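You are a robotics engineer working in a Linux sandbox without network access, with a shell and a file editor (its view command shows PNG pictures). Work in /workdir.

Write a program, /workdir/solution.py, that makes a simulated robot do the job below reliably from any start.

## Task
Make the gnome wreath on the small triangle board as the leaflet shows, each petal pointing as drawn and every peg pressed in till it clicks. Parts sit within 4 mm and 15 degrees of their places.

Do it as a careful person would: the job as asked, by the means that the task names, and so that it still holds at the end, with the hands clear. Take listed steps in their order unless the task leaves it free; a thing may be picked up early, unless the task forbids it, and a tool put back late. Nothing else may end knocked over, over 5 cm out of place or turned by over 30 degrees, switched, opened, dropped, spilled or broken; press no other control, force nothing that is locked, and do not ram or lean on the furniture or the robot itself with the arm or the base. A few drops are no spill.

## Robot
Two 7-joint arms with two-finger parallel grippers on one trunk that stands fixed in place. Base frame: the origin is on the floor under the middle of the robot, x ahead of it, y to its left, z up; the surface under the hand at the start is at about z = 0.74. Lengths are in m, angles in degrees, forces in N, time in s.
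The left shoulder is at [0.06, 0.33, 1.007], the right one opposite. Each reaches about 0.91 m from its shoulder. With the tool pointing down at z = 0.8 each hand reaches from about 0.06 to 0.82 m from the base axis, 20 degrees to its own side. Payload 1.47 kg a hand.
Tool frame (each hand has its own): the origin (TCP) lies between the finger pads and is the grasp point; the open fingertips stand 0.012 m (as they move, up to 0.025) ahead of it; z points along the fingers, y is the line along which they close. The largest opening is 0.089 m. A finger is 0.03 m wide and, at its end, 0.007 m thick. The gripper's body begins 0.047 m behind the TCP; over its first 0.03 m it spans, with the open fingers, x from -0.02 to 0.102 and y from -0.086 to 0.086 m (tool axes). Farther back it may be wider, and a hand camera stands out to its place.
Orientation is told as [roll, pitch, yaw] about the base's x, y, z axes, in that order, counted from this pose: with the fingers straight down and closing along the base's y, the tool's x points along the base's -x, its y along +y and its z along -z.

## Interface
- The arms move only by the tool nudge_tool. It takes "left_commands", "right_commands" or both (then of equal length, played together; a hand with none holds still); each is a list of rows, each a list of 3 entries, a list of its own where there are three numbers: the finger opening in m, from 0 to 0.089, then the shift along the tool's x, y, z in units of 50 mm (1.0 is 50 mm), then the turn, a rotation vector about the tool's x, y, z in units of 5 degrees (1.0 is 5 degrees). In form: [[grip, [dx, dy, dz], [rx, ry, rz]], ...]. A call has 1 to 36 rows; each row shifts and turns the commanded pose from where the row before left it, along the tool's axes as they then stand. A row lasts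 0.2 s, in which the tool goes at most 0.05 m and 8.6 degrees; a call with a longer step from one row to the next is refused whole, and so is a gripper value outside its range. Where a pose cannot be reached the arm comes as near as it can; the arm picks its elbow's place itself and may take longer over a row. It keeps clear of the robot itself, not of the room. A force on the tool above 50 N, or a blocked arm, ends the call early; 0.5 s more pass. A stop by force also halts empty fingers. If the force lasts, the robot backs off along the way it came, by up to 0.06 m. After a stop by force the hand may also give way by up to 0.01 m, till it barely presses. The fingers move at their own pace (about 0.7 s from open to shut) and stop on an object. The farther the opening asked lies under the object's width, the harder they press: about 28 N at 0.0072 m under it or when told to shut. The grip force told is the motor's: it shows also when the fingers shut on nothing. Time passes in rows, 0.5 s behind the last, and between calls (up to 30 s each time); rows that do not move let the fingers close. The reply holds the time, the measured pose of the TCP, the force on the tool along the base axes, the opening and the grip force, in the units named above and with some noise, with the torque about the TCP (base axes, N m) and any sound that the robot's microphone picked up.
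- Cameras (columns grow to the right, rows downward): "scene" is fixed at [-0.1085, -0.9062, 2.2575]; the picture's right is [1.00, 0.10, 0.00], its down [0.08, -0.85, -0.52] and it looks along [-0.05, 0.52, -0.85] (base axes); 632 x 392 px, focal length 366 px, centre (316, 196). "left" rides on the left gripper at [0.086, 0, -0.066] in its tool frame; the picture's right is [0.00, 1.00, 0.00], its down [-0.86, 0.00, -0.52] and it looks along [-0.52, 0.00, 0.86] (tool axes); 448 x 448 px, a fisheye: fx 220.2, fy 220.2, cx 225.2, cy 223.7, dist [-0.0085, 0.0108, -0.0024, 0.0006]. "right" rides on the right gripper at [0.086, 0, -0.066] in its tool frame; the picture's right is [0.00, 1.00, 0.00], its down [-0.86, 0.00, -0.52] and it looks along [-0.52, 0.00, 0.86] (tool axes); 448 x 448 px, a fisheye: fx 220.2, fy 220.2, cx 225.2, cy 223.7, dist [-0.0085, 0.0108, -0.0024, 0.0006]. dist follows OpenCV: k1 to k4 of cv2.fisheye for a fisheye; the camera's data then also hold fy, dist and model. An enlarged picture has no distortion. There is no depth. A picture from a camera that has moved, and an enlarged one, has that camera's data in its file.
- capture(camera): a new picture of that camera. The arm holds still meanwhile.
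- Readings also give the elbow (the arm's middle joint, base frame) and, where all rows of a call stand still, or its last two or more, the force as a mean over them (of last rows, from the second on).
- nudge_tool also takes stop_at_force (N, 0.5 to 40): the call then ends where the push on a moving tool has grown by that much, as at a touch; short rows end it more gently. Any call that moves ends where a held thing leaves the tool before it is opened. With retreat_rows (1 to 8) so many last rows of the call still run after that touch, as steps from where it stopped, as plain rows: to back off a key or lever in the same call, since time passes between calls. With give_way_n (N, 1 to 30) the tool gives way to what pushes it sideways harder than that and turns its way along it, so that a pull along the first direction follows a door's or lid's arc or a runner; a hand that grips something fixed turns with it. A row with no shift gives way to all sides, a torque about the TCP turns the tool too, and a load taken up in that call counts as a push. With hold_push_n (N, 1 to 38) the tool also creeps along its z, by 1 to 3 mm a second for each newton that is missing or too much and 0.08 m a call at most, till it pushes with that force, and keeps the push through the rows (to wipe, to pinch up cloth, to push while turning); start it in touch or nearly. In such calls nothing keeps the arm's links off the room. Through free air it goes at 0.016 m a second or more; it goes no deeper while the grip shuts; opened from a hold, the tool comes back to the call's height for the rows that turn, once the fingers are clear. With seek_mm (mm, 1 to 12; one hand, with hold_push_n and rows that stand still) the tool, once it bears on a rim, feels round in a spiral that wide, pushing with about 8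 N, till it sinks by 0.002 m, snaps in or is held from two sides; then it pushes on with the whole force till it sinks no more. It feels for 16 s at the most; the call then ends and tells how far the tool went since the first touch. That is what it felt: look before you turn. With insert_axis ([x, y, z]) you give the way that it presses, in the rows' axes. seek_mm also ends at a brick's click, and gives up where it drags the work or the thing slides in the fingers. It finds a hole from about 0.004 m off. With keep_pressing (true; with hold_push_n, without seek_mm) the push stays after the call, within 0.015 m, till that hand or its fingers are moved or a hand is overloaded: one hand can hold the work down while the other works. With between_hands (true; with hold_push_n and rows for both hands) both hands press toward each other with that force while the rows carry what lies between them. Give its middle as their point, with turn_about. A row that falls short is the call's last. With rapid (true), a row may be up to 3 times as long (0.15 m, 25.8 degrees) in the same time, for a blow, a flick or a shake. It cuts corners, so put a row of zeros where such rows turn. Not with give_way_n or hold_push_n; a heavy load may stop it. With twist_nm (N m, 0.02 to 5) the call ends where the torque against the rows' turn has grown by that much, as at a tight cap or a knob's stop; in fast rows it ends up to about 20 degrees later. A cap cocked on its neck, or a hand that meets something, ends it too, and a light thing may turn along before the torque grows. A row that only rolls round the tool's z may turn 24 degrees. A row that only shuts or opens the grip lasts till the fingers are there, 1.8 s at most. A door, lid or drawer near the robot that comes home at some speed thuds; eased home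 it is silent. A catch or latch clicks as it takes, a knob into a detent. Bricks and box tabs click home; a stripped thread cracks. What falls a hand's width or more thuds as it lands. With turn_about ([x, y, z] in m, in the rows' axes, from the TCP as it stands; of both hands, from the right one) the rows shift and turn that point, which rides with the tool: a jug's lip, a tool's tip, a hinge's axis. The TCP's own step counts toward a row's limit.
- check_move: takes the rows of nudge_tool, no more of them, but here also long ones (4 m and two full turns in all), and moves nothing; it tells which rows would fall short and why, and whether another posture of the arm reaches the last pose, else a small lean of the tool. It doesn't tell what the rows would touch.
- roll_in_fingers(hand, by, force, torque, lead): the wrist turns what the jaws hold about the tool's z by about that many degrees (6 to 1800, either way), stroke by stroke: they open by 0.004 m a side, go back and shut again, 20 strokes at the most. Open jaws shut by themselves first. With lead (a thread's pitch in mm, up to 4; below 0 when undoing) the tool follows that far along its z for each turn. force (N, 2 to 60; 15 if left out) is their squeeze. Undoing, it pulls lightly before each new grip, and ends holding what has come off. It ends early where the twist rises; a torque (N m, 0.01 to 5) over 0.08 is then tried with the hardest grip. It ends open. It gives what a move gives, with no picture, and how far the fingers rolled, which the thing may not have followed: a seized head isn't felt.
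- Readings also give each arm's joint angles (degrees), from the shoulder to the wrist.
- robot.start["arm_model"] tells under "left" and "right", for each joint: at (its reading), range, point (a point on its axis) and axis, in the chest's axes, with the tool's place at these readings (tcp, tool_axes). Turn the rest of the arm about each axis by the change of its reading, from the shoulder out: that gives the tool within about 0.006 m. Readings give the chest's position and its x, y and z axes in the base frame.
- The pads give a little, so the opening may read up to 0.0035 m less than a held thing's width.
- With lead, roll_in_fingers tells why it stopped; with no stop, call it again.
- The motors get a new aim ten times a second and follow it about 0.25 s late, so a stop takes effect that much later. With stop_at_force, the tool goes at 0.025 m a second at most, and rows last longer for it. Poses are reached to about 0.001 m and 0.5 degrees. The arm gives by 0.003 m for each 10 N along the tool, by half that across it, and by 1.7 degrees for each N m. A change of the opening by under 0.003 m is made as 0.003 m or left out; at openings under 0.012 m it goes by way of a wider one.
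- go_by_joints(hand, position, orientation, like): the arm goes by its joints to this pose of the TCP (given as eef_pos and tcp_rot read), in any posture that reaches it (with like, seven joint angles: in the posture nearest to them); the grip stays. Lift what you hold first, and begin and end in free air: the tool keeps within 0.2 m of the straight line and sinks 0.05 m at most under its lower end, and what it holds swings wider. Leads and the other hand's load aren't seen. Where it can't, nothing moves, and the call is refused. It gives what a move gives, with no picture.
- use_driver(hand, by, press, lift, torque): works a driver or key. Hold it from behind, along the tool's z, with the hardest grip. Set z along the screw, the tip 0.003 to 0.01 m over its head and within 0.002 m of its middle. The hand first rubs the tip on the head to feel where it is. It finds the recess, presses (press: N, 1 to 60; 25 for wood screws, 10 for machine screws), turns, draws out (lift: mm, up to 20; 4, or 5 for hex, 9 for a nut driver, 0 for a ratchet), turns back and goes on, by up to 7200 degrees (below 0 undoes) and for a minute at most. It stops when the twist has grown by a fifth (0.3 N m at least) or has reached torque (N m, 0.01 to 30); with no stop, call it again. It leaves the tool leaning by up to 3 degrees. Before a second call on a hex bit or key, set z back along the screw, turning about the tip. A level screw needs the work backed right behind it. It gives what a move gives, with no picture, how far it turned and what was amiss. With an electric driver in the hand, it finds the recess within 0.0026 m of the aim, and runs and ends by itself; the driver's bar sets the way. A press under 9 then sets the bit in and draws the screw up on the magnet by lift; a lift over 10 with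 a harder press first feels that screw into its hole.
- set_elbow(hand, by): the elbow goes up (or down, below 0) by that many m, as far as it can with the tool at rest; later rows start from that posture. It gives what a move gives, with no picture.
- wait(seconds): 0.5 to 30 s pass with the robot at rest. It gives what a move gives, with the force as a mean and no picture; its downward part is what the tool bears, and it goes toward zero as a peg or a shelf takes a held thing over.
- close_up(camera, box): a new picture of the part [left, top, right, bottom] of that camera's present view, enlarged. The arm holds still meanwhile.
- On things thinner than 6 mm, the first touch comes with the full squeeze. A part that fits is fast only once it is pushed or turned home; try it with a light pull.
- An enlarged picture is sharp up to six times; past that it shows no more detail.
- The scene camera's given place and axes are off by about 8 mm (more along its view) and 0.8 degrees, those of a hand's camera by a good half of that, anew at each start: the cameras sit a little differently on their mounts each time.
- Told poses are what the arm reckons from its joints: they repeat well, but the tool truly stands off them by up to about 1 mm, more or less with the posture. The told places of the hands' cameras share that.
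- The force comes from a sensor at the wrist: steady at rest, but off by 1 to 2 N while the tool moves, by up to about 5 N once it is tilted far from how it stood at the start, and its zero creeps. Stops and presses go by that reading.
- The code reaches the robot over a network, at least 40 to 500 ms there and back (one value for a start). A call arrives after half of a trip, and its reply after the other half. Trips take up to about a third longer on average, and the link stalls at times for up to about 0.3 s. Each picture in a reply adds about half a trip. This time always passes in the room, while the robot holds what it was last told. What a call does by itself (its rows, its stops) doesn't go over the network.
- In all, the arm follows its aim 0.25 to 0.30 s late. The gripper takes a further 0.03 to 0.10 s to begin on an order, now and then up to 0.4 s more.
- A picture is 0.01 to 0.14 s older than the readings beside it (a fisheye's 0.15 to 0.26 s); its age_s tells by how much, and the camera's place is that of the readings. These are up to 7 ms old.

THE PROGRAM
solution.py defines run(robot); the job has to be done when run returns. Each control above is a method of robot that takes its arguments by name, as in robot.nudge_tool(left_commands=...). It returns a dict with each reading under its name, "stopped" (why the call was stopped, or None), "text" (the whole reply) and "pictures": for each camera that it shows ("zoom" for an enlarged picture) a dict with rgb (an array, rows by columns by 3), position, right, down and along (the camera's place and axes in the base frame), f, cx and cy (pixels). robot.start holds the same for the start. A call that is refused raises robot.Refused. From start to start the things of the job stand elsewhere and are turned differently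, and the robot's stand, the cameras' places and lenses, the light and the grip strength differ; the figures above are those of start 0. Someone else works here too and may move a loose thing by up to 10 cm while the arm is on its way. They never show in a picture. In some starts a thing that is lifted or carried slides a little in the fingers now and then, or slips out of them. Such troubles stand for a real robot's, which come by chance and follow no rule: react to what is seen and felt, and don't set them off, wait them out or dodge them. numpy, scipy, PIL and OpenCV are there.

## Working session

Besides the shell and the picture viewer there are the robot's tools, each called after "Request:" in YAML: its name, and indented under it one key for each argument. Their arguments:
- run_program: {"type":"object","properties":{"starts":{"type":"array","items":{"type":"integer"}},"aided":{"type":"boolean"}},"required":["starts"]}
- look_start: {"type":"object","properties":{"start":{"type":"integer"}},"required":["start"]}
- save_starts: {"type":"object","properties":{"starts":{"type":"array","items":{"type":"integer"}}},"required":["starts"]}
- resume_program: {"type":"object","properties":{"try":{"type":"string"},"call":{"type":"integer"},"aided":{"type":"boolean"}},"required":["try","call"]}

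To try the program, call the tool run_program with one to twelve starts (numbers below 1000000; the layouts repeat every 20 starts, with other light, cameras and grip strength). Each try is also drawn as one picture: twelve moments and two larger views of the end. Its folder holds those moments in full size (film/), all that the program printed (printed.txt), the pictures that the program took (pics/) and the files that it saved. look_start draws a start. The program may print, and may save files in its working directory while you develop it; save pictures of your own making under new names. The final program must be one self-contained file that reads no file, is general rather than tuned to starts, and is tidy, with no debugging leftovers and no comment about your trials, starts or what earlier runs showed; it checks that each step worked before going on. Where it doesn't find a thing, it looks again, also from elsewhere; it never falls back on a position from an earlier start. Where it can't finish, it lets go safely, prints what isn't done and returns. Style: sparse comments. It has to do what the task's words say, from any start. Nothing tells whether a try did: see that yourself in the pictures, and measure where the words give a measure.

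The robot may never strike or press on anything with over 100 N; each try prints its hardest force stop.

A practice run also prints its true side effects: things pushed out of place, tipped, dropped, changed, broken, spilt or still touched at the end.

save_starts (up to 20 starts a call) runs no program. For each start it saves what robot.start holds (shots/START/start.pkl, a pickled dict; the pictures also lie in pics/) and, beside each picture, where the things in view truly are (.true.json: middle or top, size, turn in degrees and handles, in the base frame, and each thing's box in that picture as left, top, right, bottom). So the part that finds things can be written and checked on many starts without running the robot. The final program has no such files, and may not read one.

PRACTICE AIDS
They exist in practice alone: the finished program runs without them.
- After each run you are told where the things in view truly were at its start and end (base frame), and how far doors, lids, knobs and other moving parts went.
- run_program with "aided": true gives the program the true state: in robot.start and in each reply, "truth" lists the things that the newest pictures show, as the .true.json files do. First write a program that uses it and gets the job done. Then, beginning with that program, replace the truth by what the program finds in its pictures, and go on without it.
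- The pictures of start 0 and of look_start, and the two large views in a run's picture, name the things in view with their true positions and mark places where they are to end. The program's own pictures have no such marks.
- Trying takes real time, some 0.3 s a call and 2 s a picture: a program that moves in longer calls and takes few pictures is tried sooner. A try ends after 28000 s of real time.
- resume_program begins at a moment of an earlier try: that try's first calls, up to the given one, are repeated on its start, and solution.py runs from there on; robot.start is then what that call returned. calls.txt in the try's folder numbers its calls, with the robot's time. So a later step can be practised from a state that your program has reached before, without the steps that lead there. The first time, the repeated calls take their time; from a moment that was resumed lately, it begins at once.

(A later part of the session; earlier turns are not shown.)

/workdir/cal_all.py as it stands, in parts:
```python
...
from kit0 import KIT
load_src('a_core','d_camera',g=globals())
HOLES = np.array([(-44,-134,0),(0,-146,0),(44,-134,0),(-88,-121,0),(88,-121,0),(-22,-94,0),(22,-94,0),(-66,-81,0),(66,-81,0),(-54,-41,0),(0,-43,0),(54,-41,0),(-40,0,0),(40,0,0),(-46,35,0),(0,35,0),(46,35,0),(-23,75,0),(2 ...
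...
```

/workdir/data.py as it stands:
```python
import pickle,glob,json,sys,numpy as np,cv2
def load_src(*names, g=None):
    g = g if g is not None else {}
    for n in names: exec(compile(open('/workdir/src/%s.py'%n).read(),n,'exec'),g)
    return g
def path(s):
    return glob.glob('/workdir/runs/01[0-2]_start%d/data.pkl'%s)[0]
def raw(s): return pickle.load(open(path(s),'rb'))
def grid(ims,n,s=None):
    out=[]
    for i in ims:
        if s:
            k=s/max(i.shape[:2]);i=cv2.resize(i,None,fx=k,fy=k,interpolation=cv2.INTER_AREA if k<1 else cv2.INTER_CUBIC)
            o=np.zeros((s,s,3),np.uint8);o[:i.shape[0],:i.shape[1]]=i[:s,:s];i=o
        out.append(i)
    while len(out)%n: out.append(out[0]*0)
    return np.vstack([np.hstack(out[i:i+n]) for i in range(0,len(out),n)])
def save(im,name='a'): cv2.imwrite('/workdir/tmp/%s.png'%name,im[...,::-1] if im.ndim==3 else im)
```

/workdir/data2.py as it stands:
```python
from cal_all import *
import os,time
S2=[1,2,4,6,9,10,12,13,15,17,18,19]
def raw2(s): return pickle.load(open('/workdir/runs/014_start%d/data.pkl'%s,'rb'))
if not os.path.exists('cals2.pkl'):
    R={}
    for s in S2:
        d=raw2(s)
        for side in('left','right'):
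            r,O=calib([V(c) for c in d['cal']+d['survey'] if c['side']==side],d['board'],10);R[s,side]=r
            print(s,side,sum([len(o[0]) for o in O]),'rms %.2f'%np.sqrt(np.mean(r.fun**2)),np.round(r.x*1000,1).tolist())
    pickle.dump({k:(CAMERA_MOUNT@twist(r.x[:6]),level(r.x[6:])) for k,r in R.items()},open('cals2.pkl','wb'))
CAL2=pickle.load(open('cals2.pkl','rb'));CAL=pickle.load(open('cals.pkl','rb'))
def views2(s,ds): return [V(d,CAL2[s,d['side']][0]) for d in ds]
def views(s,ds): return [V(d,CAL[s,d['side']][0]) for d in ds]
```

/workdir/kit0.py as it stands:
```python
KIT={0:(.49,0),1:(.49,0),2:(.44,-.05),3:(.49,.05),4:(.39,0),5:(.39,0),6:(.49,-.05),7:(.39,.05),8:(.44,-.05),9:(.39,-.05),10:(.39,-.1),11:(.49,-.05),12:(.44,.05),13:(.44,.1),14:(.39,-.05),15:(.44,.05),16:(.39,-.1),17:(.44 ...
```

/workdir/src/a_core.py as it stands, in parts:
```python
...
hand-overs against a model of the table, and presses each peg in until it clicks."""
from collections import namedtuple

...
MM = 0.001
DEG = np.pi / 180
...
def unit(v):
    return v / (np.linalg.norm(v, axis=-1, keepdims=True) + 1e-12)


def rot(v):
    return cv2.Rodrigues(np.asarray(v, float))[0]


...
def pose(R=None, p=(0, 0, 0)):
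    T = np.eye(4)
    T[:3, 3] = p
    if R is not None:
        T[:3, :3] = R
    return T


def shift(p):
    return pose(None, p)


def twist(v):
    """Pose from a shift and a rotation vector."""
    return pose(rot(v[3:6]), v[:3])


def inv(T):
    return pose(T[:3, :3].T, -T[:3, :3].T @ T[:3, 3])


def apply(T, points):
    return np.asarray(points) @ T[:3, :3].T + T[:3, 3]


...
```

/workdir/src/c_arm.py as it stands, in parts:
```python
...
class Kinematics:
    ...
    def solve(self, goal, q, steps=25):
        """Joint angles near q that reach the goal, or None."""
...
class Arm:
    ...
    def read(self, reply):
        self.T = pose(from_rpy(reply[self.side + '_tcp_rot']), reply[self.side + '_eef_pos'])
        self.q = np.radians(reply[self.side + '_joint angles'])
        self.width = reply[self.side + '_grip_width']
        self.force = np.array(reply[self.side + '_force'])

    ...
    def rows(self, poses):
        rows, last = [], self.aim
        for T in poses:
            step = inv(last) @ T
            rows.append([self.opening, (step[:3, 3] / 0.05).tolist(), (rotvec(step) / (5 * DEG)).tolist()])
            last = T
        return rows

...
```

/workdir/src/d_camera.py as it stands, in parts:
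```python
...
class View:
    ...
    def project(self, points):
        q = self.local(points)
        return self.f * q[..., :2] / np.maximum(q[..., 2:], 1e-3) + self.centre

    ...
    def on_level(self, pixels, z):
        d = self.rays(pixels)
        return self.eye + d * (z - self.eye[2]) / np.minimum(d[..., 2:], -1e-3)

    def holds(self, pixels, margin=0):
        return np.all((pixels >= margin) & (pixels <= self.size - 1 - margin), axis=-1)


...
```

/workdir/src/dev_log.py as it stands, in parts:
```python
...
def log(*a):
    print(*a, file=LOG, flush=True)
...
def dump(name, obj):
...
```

View /workdir/tmp/a.png

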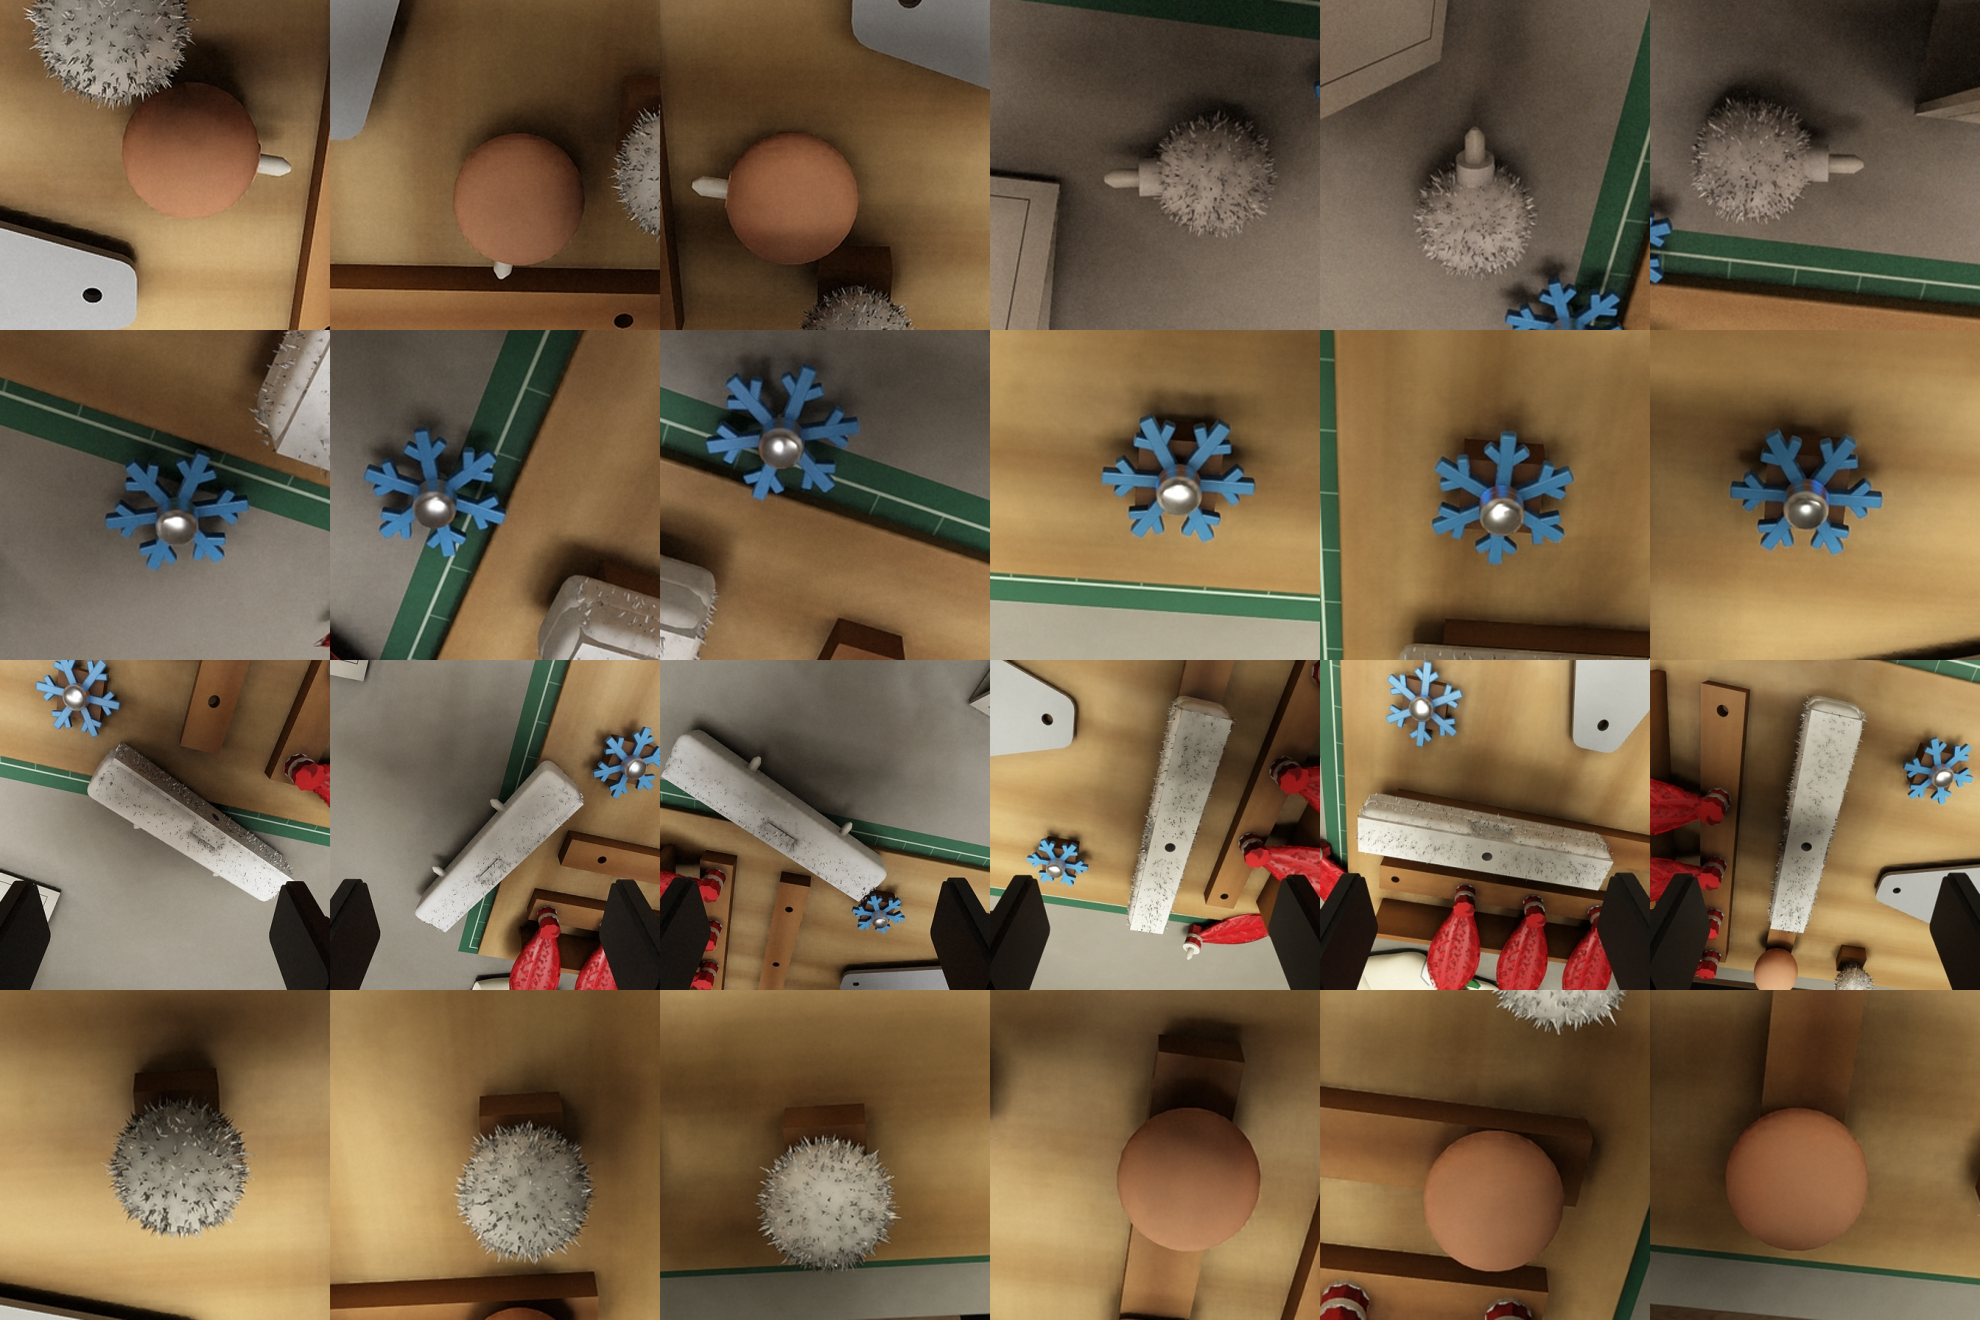

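```bash
cd /workdir && cat > src/b_shapes.py <<'EOF'


# ---------------------------------------------------------------- shapes

def across(axis):
    u = unit(np.cross(axis, X if abs(axis[0]) < 0.9 else Y))
    return u, np.cross(axis, u)


def directions(count):
    """Unit vectors spread evenly over the sphere."""
    z = 1 - (2 * np.arange(count) + 1) / count
    turn = np.arange(count) * np.pi * (3 - np.sqrt(5))
    return np.c_[np.sqrt(1 - z * z) * np.cos(turn), np.sqrt(1 - z * z) * np.sin(turn), z]


def thin_out(points, spacing):
    return points[np.unique(np.round(points / spacing), axis=0, return_index=True)[1]]


def box(xs, ys, zs):
    return np.array([(x, y, z) for x in xs for y in ys for z in zs], float)


def lathe(*rings, sides=16, at=(0, 0)):
    """Corners of a body of revolution about z, from (height, radius) pairs."""
    turn = np.arange(sides) * 2 * np.pi / sides
    return np.vstack([np.c_[at[0] + r * np.cos(turn), at[1] + r * np.sin(turn), np.full(sides, z)] for z, r in rings])


class Solid:
    """A union of convex pieces, each given by its corners in millimetres."""

    def __init__(self, *pieces):
        self.hulls = [ConvexHull(piece * MM) for piece in pieces]
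        self.pieces = [hull.points[hull.vertices] for hull in self.hulls]
        self.corners = np.vstack(self.pieces)
        self.middle = (self.corners.min(0) + self.corners.max(0)) / 2
        self.radius = np.linalg.norm(self.corners - self.middle, axis=1).max()
        planes = [np.unique(hull.equations.round(7), axis=0) for hull in self.hulls]
        self.firsts = np.cumsum([0] + [len(p) for p in planes[:-1]])
        self.normals, self.offsets = np.vstack(planes)[:, :3], np.vstack(planes)[:, 3:]

    def distance(self, points):
        """How far the points lie outside, at least; below zero inside."""
        return np.maximum.reduceat(self.normals @ points.T + self.offsets, self.firsts).min(0)

    def entry(self, eye, points):
        """Where the rays from the eye enter, as a share of the way to the points."""
        closing = self.normals @ (points - eye).T
        share = -(self.normals @ eye[:, None] + self.offsets) / np.where(closing == 0, 1e-12, closing)
        enters = np.maximum.reduceat(np.where(closing < 0, share, 0), self.firsts)
        leaves = np.minimum.reduceat(np.where(closing < 0, np.inf, share), self.firsts)
        return np.where((enters < leaves) & (enters > 0), enters, np.inf).min(0)

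    def outline(self, eye, spacing):
        """Points of the silhouette seen from the eye, and their outward normals."""
        axis = unit(self.middle - eye)
        plane = np.array(across(axis)).T
        points, normals = [], []
        for corners in self.pieces:
            flat = (corners - eye) @ plane / ((corners - eye) @ axis)[:, None]
            order = cv2.convexHull(flat.astype(np.float32), returnPoints=False)[:, 0]
            sides = np.roll(corners[order], -1, 0) - corners[order]
            lengths = np.linalg.norm(np.cross(sides, axis), axis=1)
            marks = np.arange(min(spacing, lengths.sum()) / 2, lengths.sum(), spacing)
            k = np.searchsorted(np.cumsum(lengths), marks)
            points.append(corners[order][k] + sides[k] * (1 - (np.cumsum(lengths)[k] - marks) / lengths[k])[:, None])
            normals.append(unit(np.cross(sides[k], points[-1] - eye)))
        points, normals = np.vstack(points), np.vstack(normals)
        free = np.isinf(self.entry(eye, points + 0.6 * MM * normals))
        return points[free], normals[free]

    @cached_property
    def skin(self):
        """Points all over the surface."""
        corners = np.vstack([hull.points[hull.simplices] for hull in self.hulls])
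        areas = np.linalg.norm(np.cross(corners[:, 1] - corners[:, 0], corners[:, 2] - corners[:, 0]), axis=1) / 2
        chance = np.random.default_rng(0)
        picks = chance.choice(len(areas), int(areas.sum() / (1.5 * MM) ** 2), p=areas / areas.sum())
        points = np.einsum('ij,ijk->ik', chance.dirichlet([0.7] * 3, len(picks)), corners[picks])
        points = thin_out(np.vstack([self.corners, points]), 3 * MM)
        return points[self.distance(points) > -0.5 * MM]


def fingertip(width):
    """How far the fingertips stand ahead of the TCP at this opening."""
    return np.sqrt(0.055 ** 2 - (width / 2 - 0.0078) ** 2) - 0.030


@lru_cache(maxsize=None)
def gripper_at(millimetres):
    w, tip = millimetres / 2, fingertip(millimetres * MM) / MM
    finger = [box((-16, 16), (w, w + 7.5), (tip - 40, tip)),
              box((-9, 9), (w, w + 14.5), (tip - 40, tip - 9)),
              np.vstack([box((-16, 16), (w + 4, w + 20), (tip - 53, tip - 39)),
                         box((-16, 16), (4, 58 + 0.63 * w), (-62, -42))])]
    return Solid(*finger, *[piece * [1, -1, 1] for piece in finger],
                 box((-21, 21), (-46, 46), (-130, -47)), box((0, 112), (-32, 32), (-110, -58)),
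                 box((-59, -20), (-20, 20), (-126, -84)), box((-45, 45), (-48, 48), (-300, -105)))


def gripper(width):
    return gripper_at(int(round(width / MM)))
EOF
sed -i 's/^from collections import namedtuple/from collections import namedtuple\nfrom functools import cached_property, lru_cache/' src/a_core.py
cat > src/e_track.py <<'EOF'


# ---------------------------------------------------------------- fitting a shape to pictures

def in_sight(view, points, screens):
    """Which points the picture shows, past the hands and the screens (pairs of solid and pose)."""
    seen = view.holds(view.project(points), 3)
    way = np.linalg.norm(points - view.eye, axis=1)
    for solid, T in [(gripper(width), T) for T, width in view.hands] + screens:
        back = inv(T)
        seen &= solid.entry(apply(back, view.eye), apply(back, points)) > 1 - 1.5 * MM / way
    return seen


def nearest_edges(view, points, normals, span):
    """How far along each normal the likeliest edge lies, and how clear it is."""
    pixel = np.linalg.norm(points.mean(0) - view.eye) / view.f
    step = max(0.7 * pixel, 0.25 * MM)
    marks = np.arange(-int(span / step) - 2, int(span / step) + 3) * step
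    along = np.cross(normals, unit(points - view.eye))[:, None] * np.array([[-2], [0], [2]]) * step
    tones = view.sample(view.tones, (points[:, None] + along)[:, :, None] + normals[:, None, None] * marks[:, None])
    rise = np.linalg.norm(np.gradient(tones.mean(1), axis=1), axis=-1)
    rise -= np.linalg.norm(tones[:, 2] - tones[:, 0], axis=-1) / 4
    rise *= 0.5 * MM / step
    before, here, after = rise[:, :-2], rise[:, 1:-1], rise[:, 2:]
    clear = np.where((here >= before) & (here > after), np.maximum(here - 0.006, 0) / (np.abs(here) + 0.03), 0)
    best = np.arange(len(points)), (clear * np.exp(-0.5 * (marks[1:-1] / span) ** 2)).argmax(1)
    fine = (after - before)[best] / np.maximum(2 * (2 * here - before - after)[best], 1e-6)
    return marks[1:-1][best[1]] + step * np.clip(fine, -1, 1), clear[best]


def outline_edges(solid, T, views, screens, span):
    found = [np.zeros((0, 8))]
    for view in views:
        points, normals = solid.outline(apply(inv(T), view.eye), 2 * MM)
        points, normals = apply(T, points), normals @ T[:3, :3].T
        seen = in_sight(view, points + MM * normals, screens)
        if seen.any():
            found.append(np.c_[points[seen], normals[seen],
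                               np.array(nearest_edges(view, points[seen], normals[seen], span)).T])
    found = np.vstack(found)
    return found[:, :3], found[:, 3:6], found[:, 6], found[:, 7]


def track(solid, T, views, screens, spans=(4, 3, 2, 1.5, 1.5), stiffness=None):
    """The pose near T whose outline lies on the pictures' edges, and how well it does (0 to 1)."""
    stiffness = np.diag([0.3] * 3 + [3e-5] * 3) if stiffness is None else stiffness
    start, pivot = T, apply(T, solid.middle)
    total, score = np.zeros(6), 0.0
    for span in np.array(spans) * MM:
        points, normals, offsets, clear = outline_edges(solid, T, views, screens, span)
        if len(points) < 12:
            return start, 0.0
        J = np.c_[normals, np.cross(points - pivot - total[:3], normals)]
        step = np.zeros(6)
        for softness in (1, 0.5, 0.3, 0.25):
            weights = clear / (1 + ((offsets - J @ step) / (softness * span)) ** 2) ** 2
            step = np.linalg.solve(J.T * weights @ J + stiffness, J.T * weights @ offsets - stiffness @ total)
        score = np.mean(clear * np.exp(-((offsets - J @ step) / MM) ** 2))
        T = shift(pivot + total[:3]) @ twist(step) @ shift(-pivot - total[:3]) @ T
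        total += step
    return T, score
EOF
python3 - <<'EOF'
s=open('/workdir/src/d_camera.py').read()
s=s.replace('''    def holds(self, pixels, margin=0):''','''    @cached_property
    def tones(self):
        return np.log(cv2.GaussianBlur(self.rgb.astype(np.float32), (0, 0), 0.8) + 12)

    def sample(self, picture, points):
        pixels = self.project(points).astype(np.float32).reshape(len(points), -1, 2)
        values = cv2.remap(picture, pixels, None, cv2.INTER_LINEAR, borderMode=cv2.BORDER_REPLICATE)
        return values.reshape(points.shape[:-1] + picture.shape[2:])

    def holds(self, pixels, margin=0):''')
open('/workdir/src/d_camera.py','w').write(s)
s=open('/workdir/cal_all.py').read().replace("load_src('a_core','d_camera',","load_src('a_core','b_shapes','d_camera','e_track',")
open('/workdir/cal_all.py','w').write(s)
EOF
cat > fitdims.py <<'EOF'
from data2 import *
def draw(v,items,k=2,crop=None,sp=1.0,screens=None):
    im=cv2.resize(np.clip(255*(v.rgb/255.)**0.8,0,255).astype(np.uint8),None,fx=k,fy=k,interpolation=cv2.INTER_CUBIC)
    for it in items:
        solid,T=it[:2]
        p,n=solid.outline(apply(inv(T),v.eye),sp*MM);p=apply(T,p)
        if screens is not None: p=p[in_sight(v,p+n@T[:3,:3].T*MM,screens)]
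        for u in (v.project(p)+.5)*k-.5: cv2.circle(im,(int(u[0]*16),int(u[1]*16)),10,it[2] if len(it)>2 else (0,255,0),-1,cv2.LINE_AA,4)
    if crop:
        solid,T=items[0][:2];c=apply(T,solid.middle);u=v.project(c)*k;r=int(crop*v.f*k/np.linalg.norm(c-v.eye))
        im=cv2.getRectSubPix(im,(2*r,2*r),(float(u[0]),float(u[1])))
    return im
def fit(make,p0,cases,spans=(3,2,1.5,1.2),free_pose=True,prior=.3,screens=lambda c:[]):
    """cases: list of [T,views]; joint shape+pose fit on tangent planes"""
    p=np.array(p0,float)
    for span in spans:
        S=Solid(*make(p));obs=[]
        for c in cases:
            if free_pose: c[0],sc=track(S,c[0],c[1],screens(c),(span,))
            P,N,t,w=outline_edges(S,c[0],c[1],screens(c),span*MM)
            Pl=apply(inv(c[0]),P);Nl=N@c[0][:3,:3]
            k=np.argmin([np.abs((q@Nl.T).max(0)-(Pl*Nl).sum(1))+np.maximum((Pl@h.equations[:,:3].T+h.equations[:,3]).max(1),0) for q,h in zip(S.pieces,S.hulls)],0)
            obs.append((Pl,Nl,t,w,k))
        def sup(p):
            Q=make(p);return [np.choose(k,[(q@Nl.T).max(0) for q in Q]) for Pl,Nl,t,w,k in obs]
        s0=sup(p);D=[sup(p+.1*e) for e in np.eye(len(p))]
        n=len(p)+6*len(cases);rows=[];b=[];W=[]
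        for i,(Pl,Nl,t,w,k) in enumerate(obs):
            J=np.zeros((len(t),n));J[:,:len(p)]=np.array([(d[i]-s0[i])/.1 for d in D]).T
            if free_pose: J[:,len(p)+6*i:len(p)+6*i+6]=np.c_[Nl,np.cross(Pl,Nl)*30]
            rows.append(J);b.append(t/MM);W.append(w)
        J=np.vstack(rows);b=np.concatenate(b);W=np.concatenate(W);x=np.zeros(n)
        for so in (1,.5,.3,.3):
            w=W/(1+((b-J@x)/(so*span))**2)**2;x=np.linalg.solve(J.T*w@J+prior*np.eye(n),J.T*w@b)
        p=p+x[:len(p)]
        for i,c in enumerate(cases):
            y=x[len(p)+6*i:len(p)+6*i+6];c[0]=c[0]@twist(np.r_[y[:3]*MM,y[3:]*.03])
    print(np.round(p,1).tolist(),'score %.2f'%np.mean(W*np.exp(-(b-J@x)**2)))
    return p
def truth(s):
    return json.load(open(glob.glob('shots/%d/pics/*scene*.true.json'%s)[0]))
EOF
python3 -c "
import json,glob
print(glob.glob('/workdir/shots/15/*')+glob.glob('/workdir/shots/15/*/*'))
f=[f for f in glob.glob('/workdir/shots/15/**/*.true.json',recursive=True)][0];t=json.load(open(f));print(str(t)[:1500])"
```

```text
['/workdir/shots/15/start.pkl', '/workdir/shots/15/pics', '/workdir/shots/15/pics/000_scene.png', '/workdir/shots/15/pics/000_left.json', '/workdir/shots/15/pics/000_left.png', '/workdir/shots/15/pics/000_scene.json', '/workdir/shots/15/pics/000_scene.true.json', '/workdir/shots/15/pics/000_right.true.json', '/workdir/shots/15/pics/000_right.png', '/workdir/shots/15/pics/000_left.true.json', '/workdir/shots/15/pics/000_right.json']
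{'time_s': 0.0, 'things': [{'name': 'white peg petal', 'centre': [0.305, -0.25, 0.782], 'size': [0.092, 0.039, 0.06], 'yaw': -90.0, 'tilt': 1, 'foot_top_z': [0.751, 0.813], 'box': [434, 225, 447, 232]}, {'name': 'white peg petal', 'centre': [0.359, -0.25, 0.782], 'size': [0.092, 0.039, 0.06], 'yaw': -90.0, 'tilt': 1, 'foot_top_z': [0.751, 0.813], 'box': [449, 225, 463, 229]}, {'name': 'white peg petal', 'centre': [0.358, -0.152, 0.768], 'size': [0.092, 0.039, 0.06], 'yaw': -165.0, 'tilt': 90, 'foot_top_z': [0.736, 0.799], 'box': [432, 217, 459, 228]}, {'name': 'white peg petal', 'centre': [0.438, -0.221, 0.773], 'size': [0.092, 0.039, 0.06], 'yaw': -103.0, 'tilt': 10, 'foot_top_z': [0.735, 0.811], 'box': [468, 223, 481, 230]}, {'name': 'white peg petal', 'centre': [0.516, -0.168, 0.768], 'size': [0.092, 0.039, 0.06], 'yaw': 0.0, 'tilt': 90, 'foot_top_z': [0.736, 0.799], 'box': [477, 222, 506, 230]}, {'name': 'white peg petal', 'centre': [0.619, -0.278, 0.759], 'size': [0.092, 0.039, 0.06], 'yaw': 57.0, 'tilt': 87, 'foot_top_z': [0.737, 0.781], 'box': [529, 234, 544, 247]}, {'name': 'white peg petal', 'centre': [0.262, -0.33, 0.763], 'size': [0.092, 0.039, 0.06], 'yaw': -143.0, 'tilt': 115, 'foot_top_z': [0.727, 0.799], 'box': [429, 237, 442, 253]}, {'name': 'white peg petal', 'centre': [0.386, -0.357, 0.782], 'size': [0.092, 0.039, 0.06], 'yaw': -90.0, 'tilt': 1, 'foot_top_z': [0.751, 0.813], 'box': [467, 237, 483, 242]}, {'name': 'white peg petal', 'centre': [0.44, -0.357, 0
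```

```bash
cd /workdir && cat > fitkit.py <<'EOF'
from fitdims import *
VS={s:views2(s,raw2(s)['survey']+[v for c in raw2(s)['close'] for v in c[2]]) for s in (1,4,13,15,17,18,19)}
def cases(c,side):
    out=[]
    for s,vs in VS.items():
        B=CAL2[s,side][1];P=apply(B,np.array(c)*MM)
        out.append([B.copy(),[v for v in vs if v.side==side and v.holds(v.project(P),-150)]])
    return out
def bx(p): return [box(p[0:2],p[2:4],(-13,p[4]))]
import sys
for name,p,side in (('bar1',(-148,148,-273,-247,1),'right'),('bar2',(-121,121,-380,-354,1),'right'),('rail1',(-148,148,-300,-296,27),'right'),('rail2',(-121,121,-407,-403,27),'right'),
   ('red',(-133,133,323,349,1),'left'),('railr',(-133,133,372,376,27),'left'),('brim',(-123,105,259,285,1),'left'),('pom',(-123,-97,181,207,1),'left'),('flake',(97,123,181,207,1),'left')):
    print(name,end=' ');fit(bx,p,cases([(p[0]+p[1])/2,p[2],0],side),spans=(6,4,3,2,1.5,1.2),free_pose=False)
print('tray');fit(lambda p:[box(p[0:2],p[2:4],(-22,p[4]))],(-165,165,-450,425,-13),cases([0,-300,0],'right')+cases([0,300,0],'left'),spans=(8,6,4,3,2,1.5,1.2),free_pose=False)
def bd(p): return [np.vstack([lathe((-p[5],p[0]),(0,p[0]),at=(sx*x,y)) for sx in(1,-1) for x,y in((p[1],p[2]),(p[3],p[4]))])]
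print('board');fit(bd,(10,118,-150,8,188,4),cases([0,0,0],'right')+cases([0,0,0],'left'),spans=(5,4,3,2,1.5,1.2),free_pose=False)
EOF
python3 fitkit.py
```

```text
bar1 [-148.1, 148.2, -272.9, -246.9, 0.9] score 0.28
bar2 [-120.9, 121.2, -380.0, -354.1, 1.2] score 0.21
rail1 [-147.7, 147.7, -297.8, -298.2, 27.6] score 0.21
rail2 [-120.6, 121.1, -405.4, -405.1, 27.0] score 0.12
red [-133.7, 133.6, 322.7, 349.1, 0.1] score 0.19
railr [-132.5, 132.9, 374.2, 373.9, 26.7] score 0.16
brim [-124.4, 106.3, 257.6, 284.8, -1.7] score 0.19
pom [-123.0, -97.0, 180.0, 206.1, -0.3] score 0.22
flake [97.0, 123.6, 179.7, 206.0, -0.1] score 0.31
tray
[-164.4, 164.2, -451.3, 427.7, -12.8] score 0.22
board
[10.0, 117.9, -150.6, 6.8, 187.9, 0.4] score 0.41
```

```bash
cd /workdir && cat > show_kit.py <<'EOF'
from fitdims import *
B=dict(bar1=(-148,148,-273,-247,1),bar2=(-121,121,-380,-354,1),rail1=(-148,148,-300,-296,28),rail2=(-121,121,-407,-403,28),red=(-133,133,323,349,1),railr=(-133,133,372,376,28),brim=(-123,105,259,285,1),pom=(-123,-97,180,206,1),flake=(97,123,180,206,1))
ims=[]
for s,k,js in ((15,4,(0,3)),(15,0,(1,4)),(4,2,(0,)),(1,1,(0,2)),(4,0,(2,))):
    c=raw2(s)['close'][k]
    for j in js:
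        v=views2(s,[c[2][j]])[0];T=CAL2[s,v.side][1]
        ims.append(draw(v,[(Solid(box(p[:2],p[2:4],(-13,p[4]))),T) for p in B.values() if abs(apply(T,np.array([0,p[2],0])*MM)[1]-v.eye[1])<.2],k=1,sp=2))
save(grid(ims,4,448))
EOF
python3 show_kit.py
```

```text
(no output)
```

View /workdir/tmp/a.png

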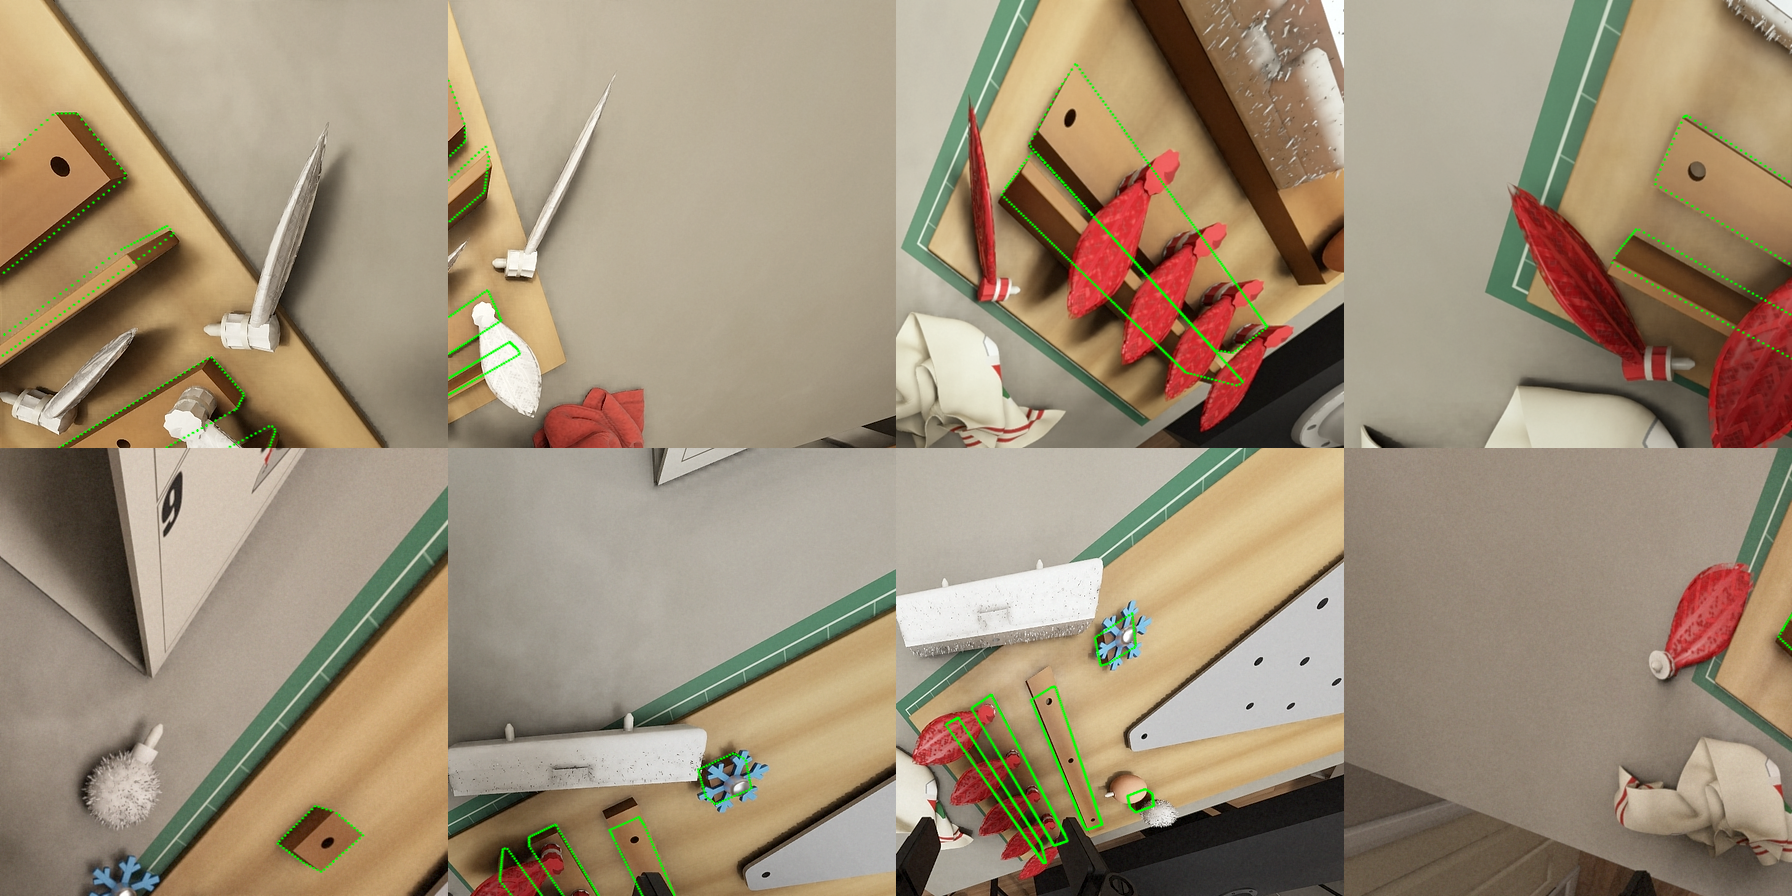

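```bash
cd /workdir && python3 - <<'EOF'
exec(open('fitkit.py').read().split('import sys')[0])
for name,p,side in (('rail1',(-148,148,-299,-293,27),'right'),('rail2',(-121,121,-406,-400,27),'right'),('railr',(-133,133,369,375,27),'left'),('brim',(-123,123,259,285,1),'left')):
    print(name,end=' ');fit(bx,p,cases([(p[0]+p[1])/2,p[2],0],side),spans=(2,2,1.5,1.2),free_pose=False)
# holes in the racks
for s,side in ((1,'left'),(4,'left'),(15,'right'),(17,'right'),(13,'left')):
    P=[]
    for v in VS[s]:
        if v.side!=side: continue
        g=cv2.GaussianBlur(v.rgb[...,0].astype(np.float32),(0,0),1.5);B=CAL2[s,side][1]
        bh=cv2.morphologyEx(g,cv2.MORPH_CLOSE,np.ones((19,19)))
        lab,n=ndimage.label(g<0.45*bh)
        for k,sl in enumerate(ndimage.find_objects(lab)):
            m=lab[sl]==k+1
            if 12<m.sum()<200 and m.mean()>.65 and .5<m.shape[0]/m.shape[1]<2:
                r,c=ndimage.center_of_mass(m);P.append(apply(inv(B),v.on_level(np.array([c+sl[1].start,r+sl[0].start]),B[2,3]+.001)))
    P=np.array(P)*1000;P=P[np.abs(P[:,1])>185];t=cKDTree(P);out=set()
    for p in P:
        j=t.query_ball_point(p,2)
        if len(j)>=4: out.add(tuple(np.round(np.median(P[t.query_ball_point(P[j].mean(0),3)],0)[:2],1).tolist()))
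    print(s,sorted(out))
EOF
cat > fitparts.py <<'EOF'
from fitdims import *
def peg(at=(0,0),L=11.5,r=3): return lathe((-L,0.7),(-L+3.5,r),(0,r),sides=12,at=at)
ST=np.array([0,.1,.22,.36,.5,.64,.78,.9,1])
def petal(p):
    r,h,x0,z0,x1,z1,L,pr=p[:8];w=p[8:17];t=p[17:26]
    a=np.array([x0,0,z0]);b=np.array([x1,0,z1]);n=np.cross(unit(b-a),Y)
    ring=np.arange(8)*np.pi/4
    leaf=np.vstack([a+s*(b-a)+np.outer(np.cos(ring),Y)*wi+np.outer(np.sin(ring),n)*ti for s,wi,ti in zip(ST,w,t)])
    return [lathe((0,r),(h,r)),leaf,peg(L=L,r=pr)]
P0=[8.5,23,7,14,83.5,49.5,11,3, 5,9,14,18,19.5,18.5,14,8,1, 2.5,3,3.6,4,4,3.6,2.8,1.6,.3]
def from_truth(t,roll,flip):
    return None
if __name__=='__main__':
    S=Solid(*petal(P0));cs=[]
    T=json.load(open('shots/15/pics/000_scene.true.json'))
    for s in (15,17,2,9,12,19,13):
        th=json.load(open('shots/%d/pics/000_scene.true.json'%s))['things']+json.load(open('shots/%d/pics/000_right.true.json'%s))['things']
        for name,P,ds in raw2(s)['close']:
            t=min(th,key=lambda t:np.linalg.norm(t['centre'][:2]-P[:2]))
            if name!='white' or np.linalg.norm(t['centre'][:2]-P[:2])>.015 or not(t['tilt'] in(89,90,91) or t['tilt']<12): continue
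            vs=views2(s,ds);best=[]
            for yaw in (0,180):
                for roll in (90,-90,0):
                    R=rot(Z*(t['yaw']+yaw)*DEG)@rot(X*roll*DEG)
                    for up in (-.3,0,.3):
                        R2=rot(np.cross(R@unit(np.array([1,0,.5])),Z)*up)@R
                        T=pose(R2,t['centre']-R2@S.middle)
                        best.append(track(S,T,vs[::2],[],(6,4,3,2)))
            T,sc=max(best,key=lambda b:b[1]);print(s,t['tilt'],'%.2f'%sc,end='; ')
            if sc>.45: cs.append([T,vs])
    d=raw(0);cs.append([pose(rot(-Z*90*DEG),[.463,-.2625,.763]),views(0,d['close'][-1][2])])
    pickle.dump([c[0] for c in cs],open('tmp/pc.pkl','wb'))
    p=fit(petal,P0,cs,prior=1)
    S=Solid(*petal(p))
    save(grid([draw(c[1][k],[(S,c[0])],crop=.055) for c in cs[:6] for k in(0,2)],4,480))
EOF
time python3 fitparts.py
```

```text
rail1 [-147.6, 147.3, -298.0, -291.2, 26.8] score 0.12
rail2 [-121.1, 121.3, -405.0, -401.0, 27.1] score 0.07
railr [-132.1, 133.2, 368.2, 373.9, 26.4] score 0.10
brim [-124.2, 124.9, 257.6, 284.8, -1.6] score 0.19
1 [(-105.0, 270.3), (14.9, 270.5), (95.6, 270.4)]
4 [(-109.8, 192.6), (110.7, 193.0), (120.4, 336.0)]
15 [(-107.7, -366.9), (-45.3, -211.4), (-26.7, -259.7), (27.2, -259.7), (54.3, -366.7), (81.1, -259.7), (135.1, -259.8)]
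17 [(-135.0, -259.8), (81.3, -259.7), (108.2, -366.8), (135.3, -259.7)]
13 [(-120.4, 334.8), (110.5, 193.3), (120.5, 335.9)]
15 90 0.64; 15 10 0.45; 15 90 0.61; 15 90 0.61; 17 90 0.60; 17 90 0.65; 17 90 0.58; 2 90 0.58; 2 90 0.57; 9 90 0.59; 12 90 0.61; 19 90 0.67; 19 90 0.63; 19 91 0.57; 13 90 0.57; [8.4, 22.3, 6.9, 14.4, 82.7, 50.5, 11.2, 3.0, 5.7, 9.1, 14.5, 18.0, 20.3, 18.3, 15.1, 9.4, 0.7, 2.9, 2.6, 3.3, 3.5, 3.9, 3.5, 2.4, 1.8, -0.0] score 0.62
real	0m6.941s
user	0m7.431s
sys	0m0.228s
```

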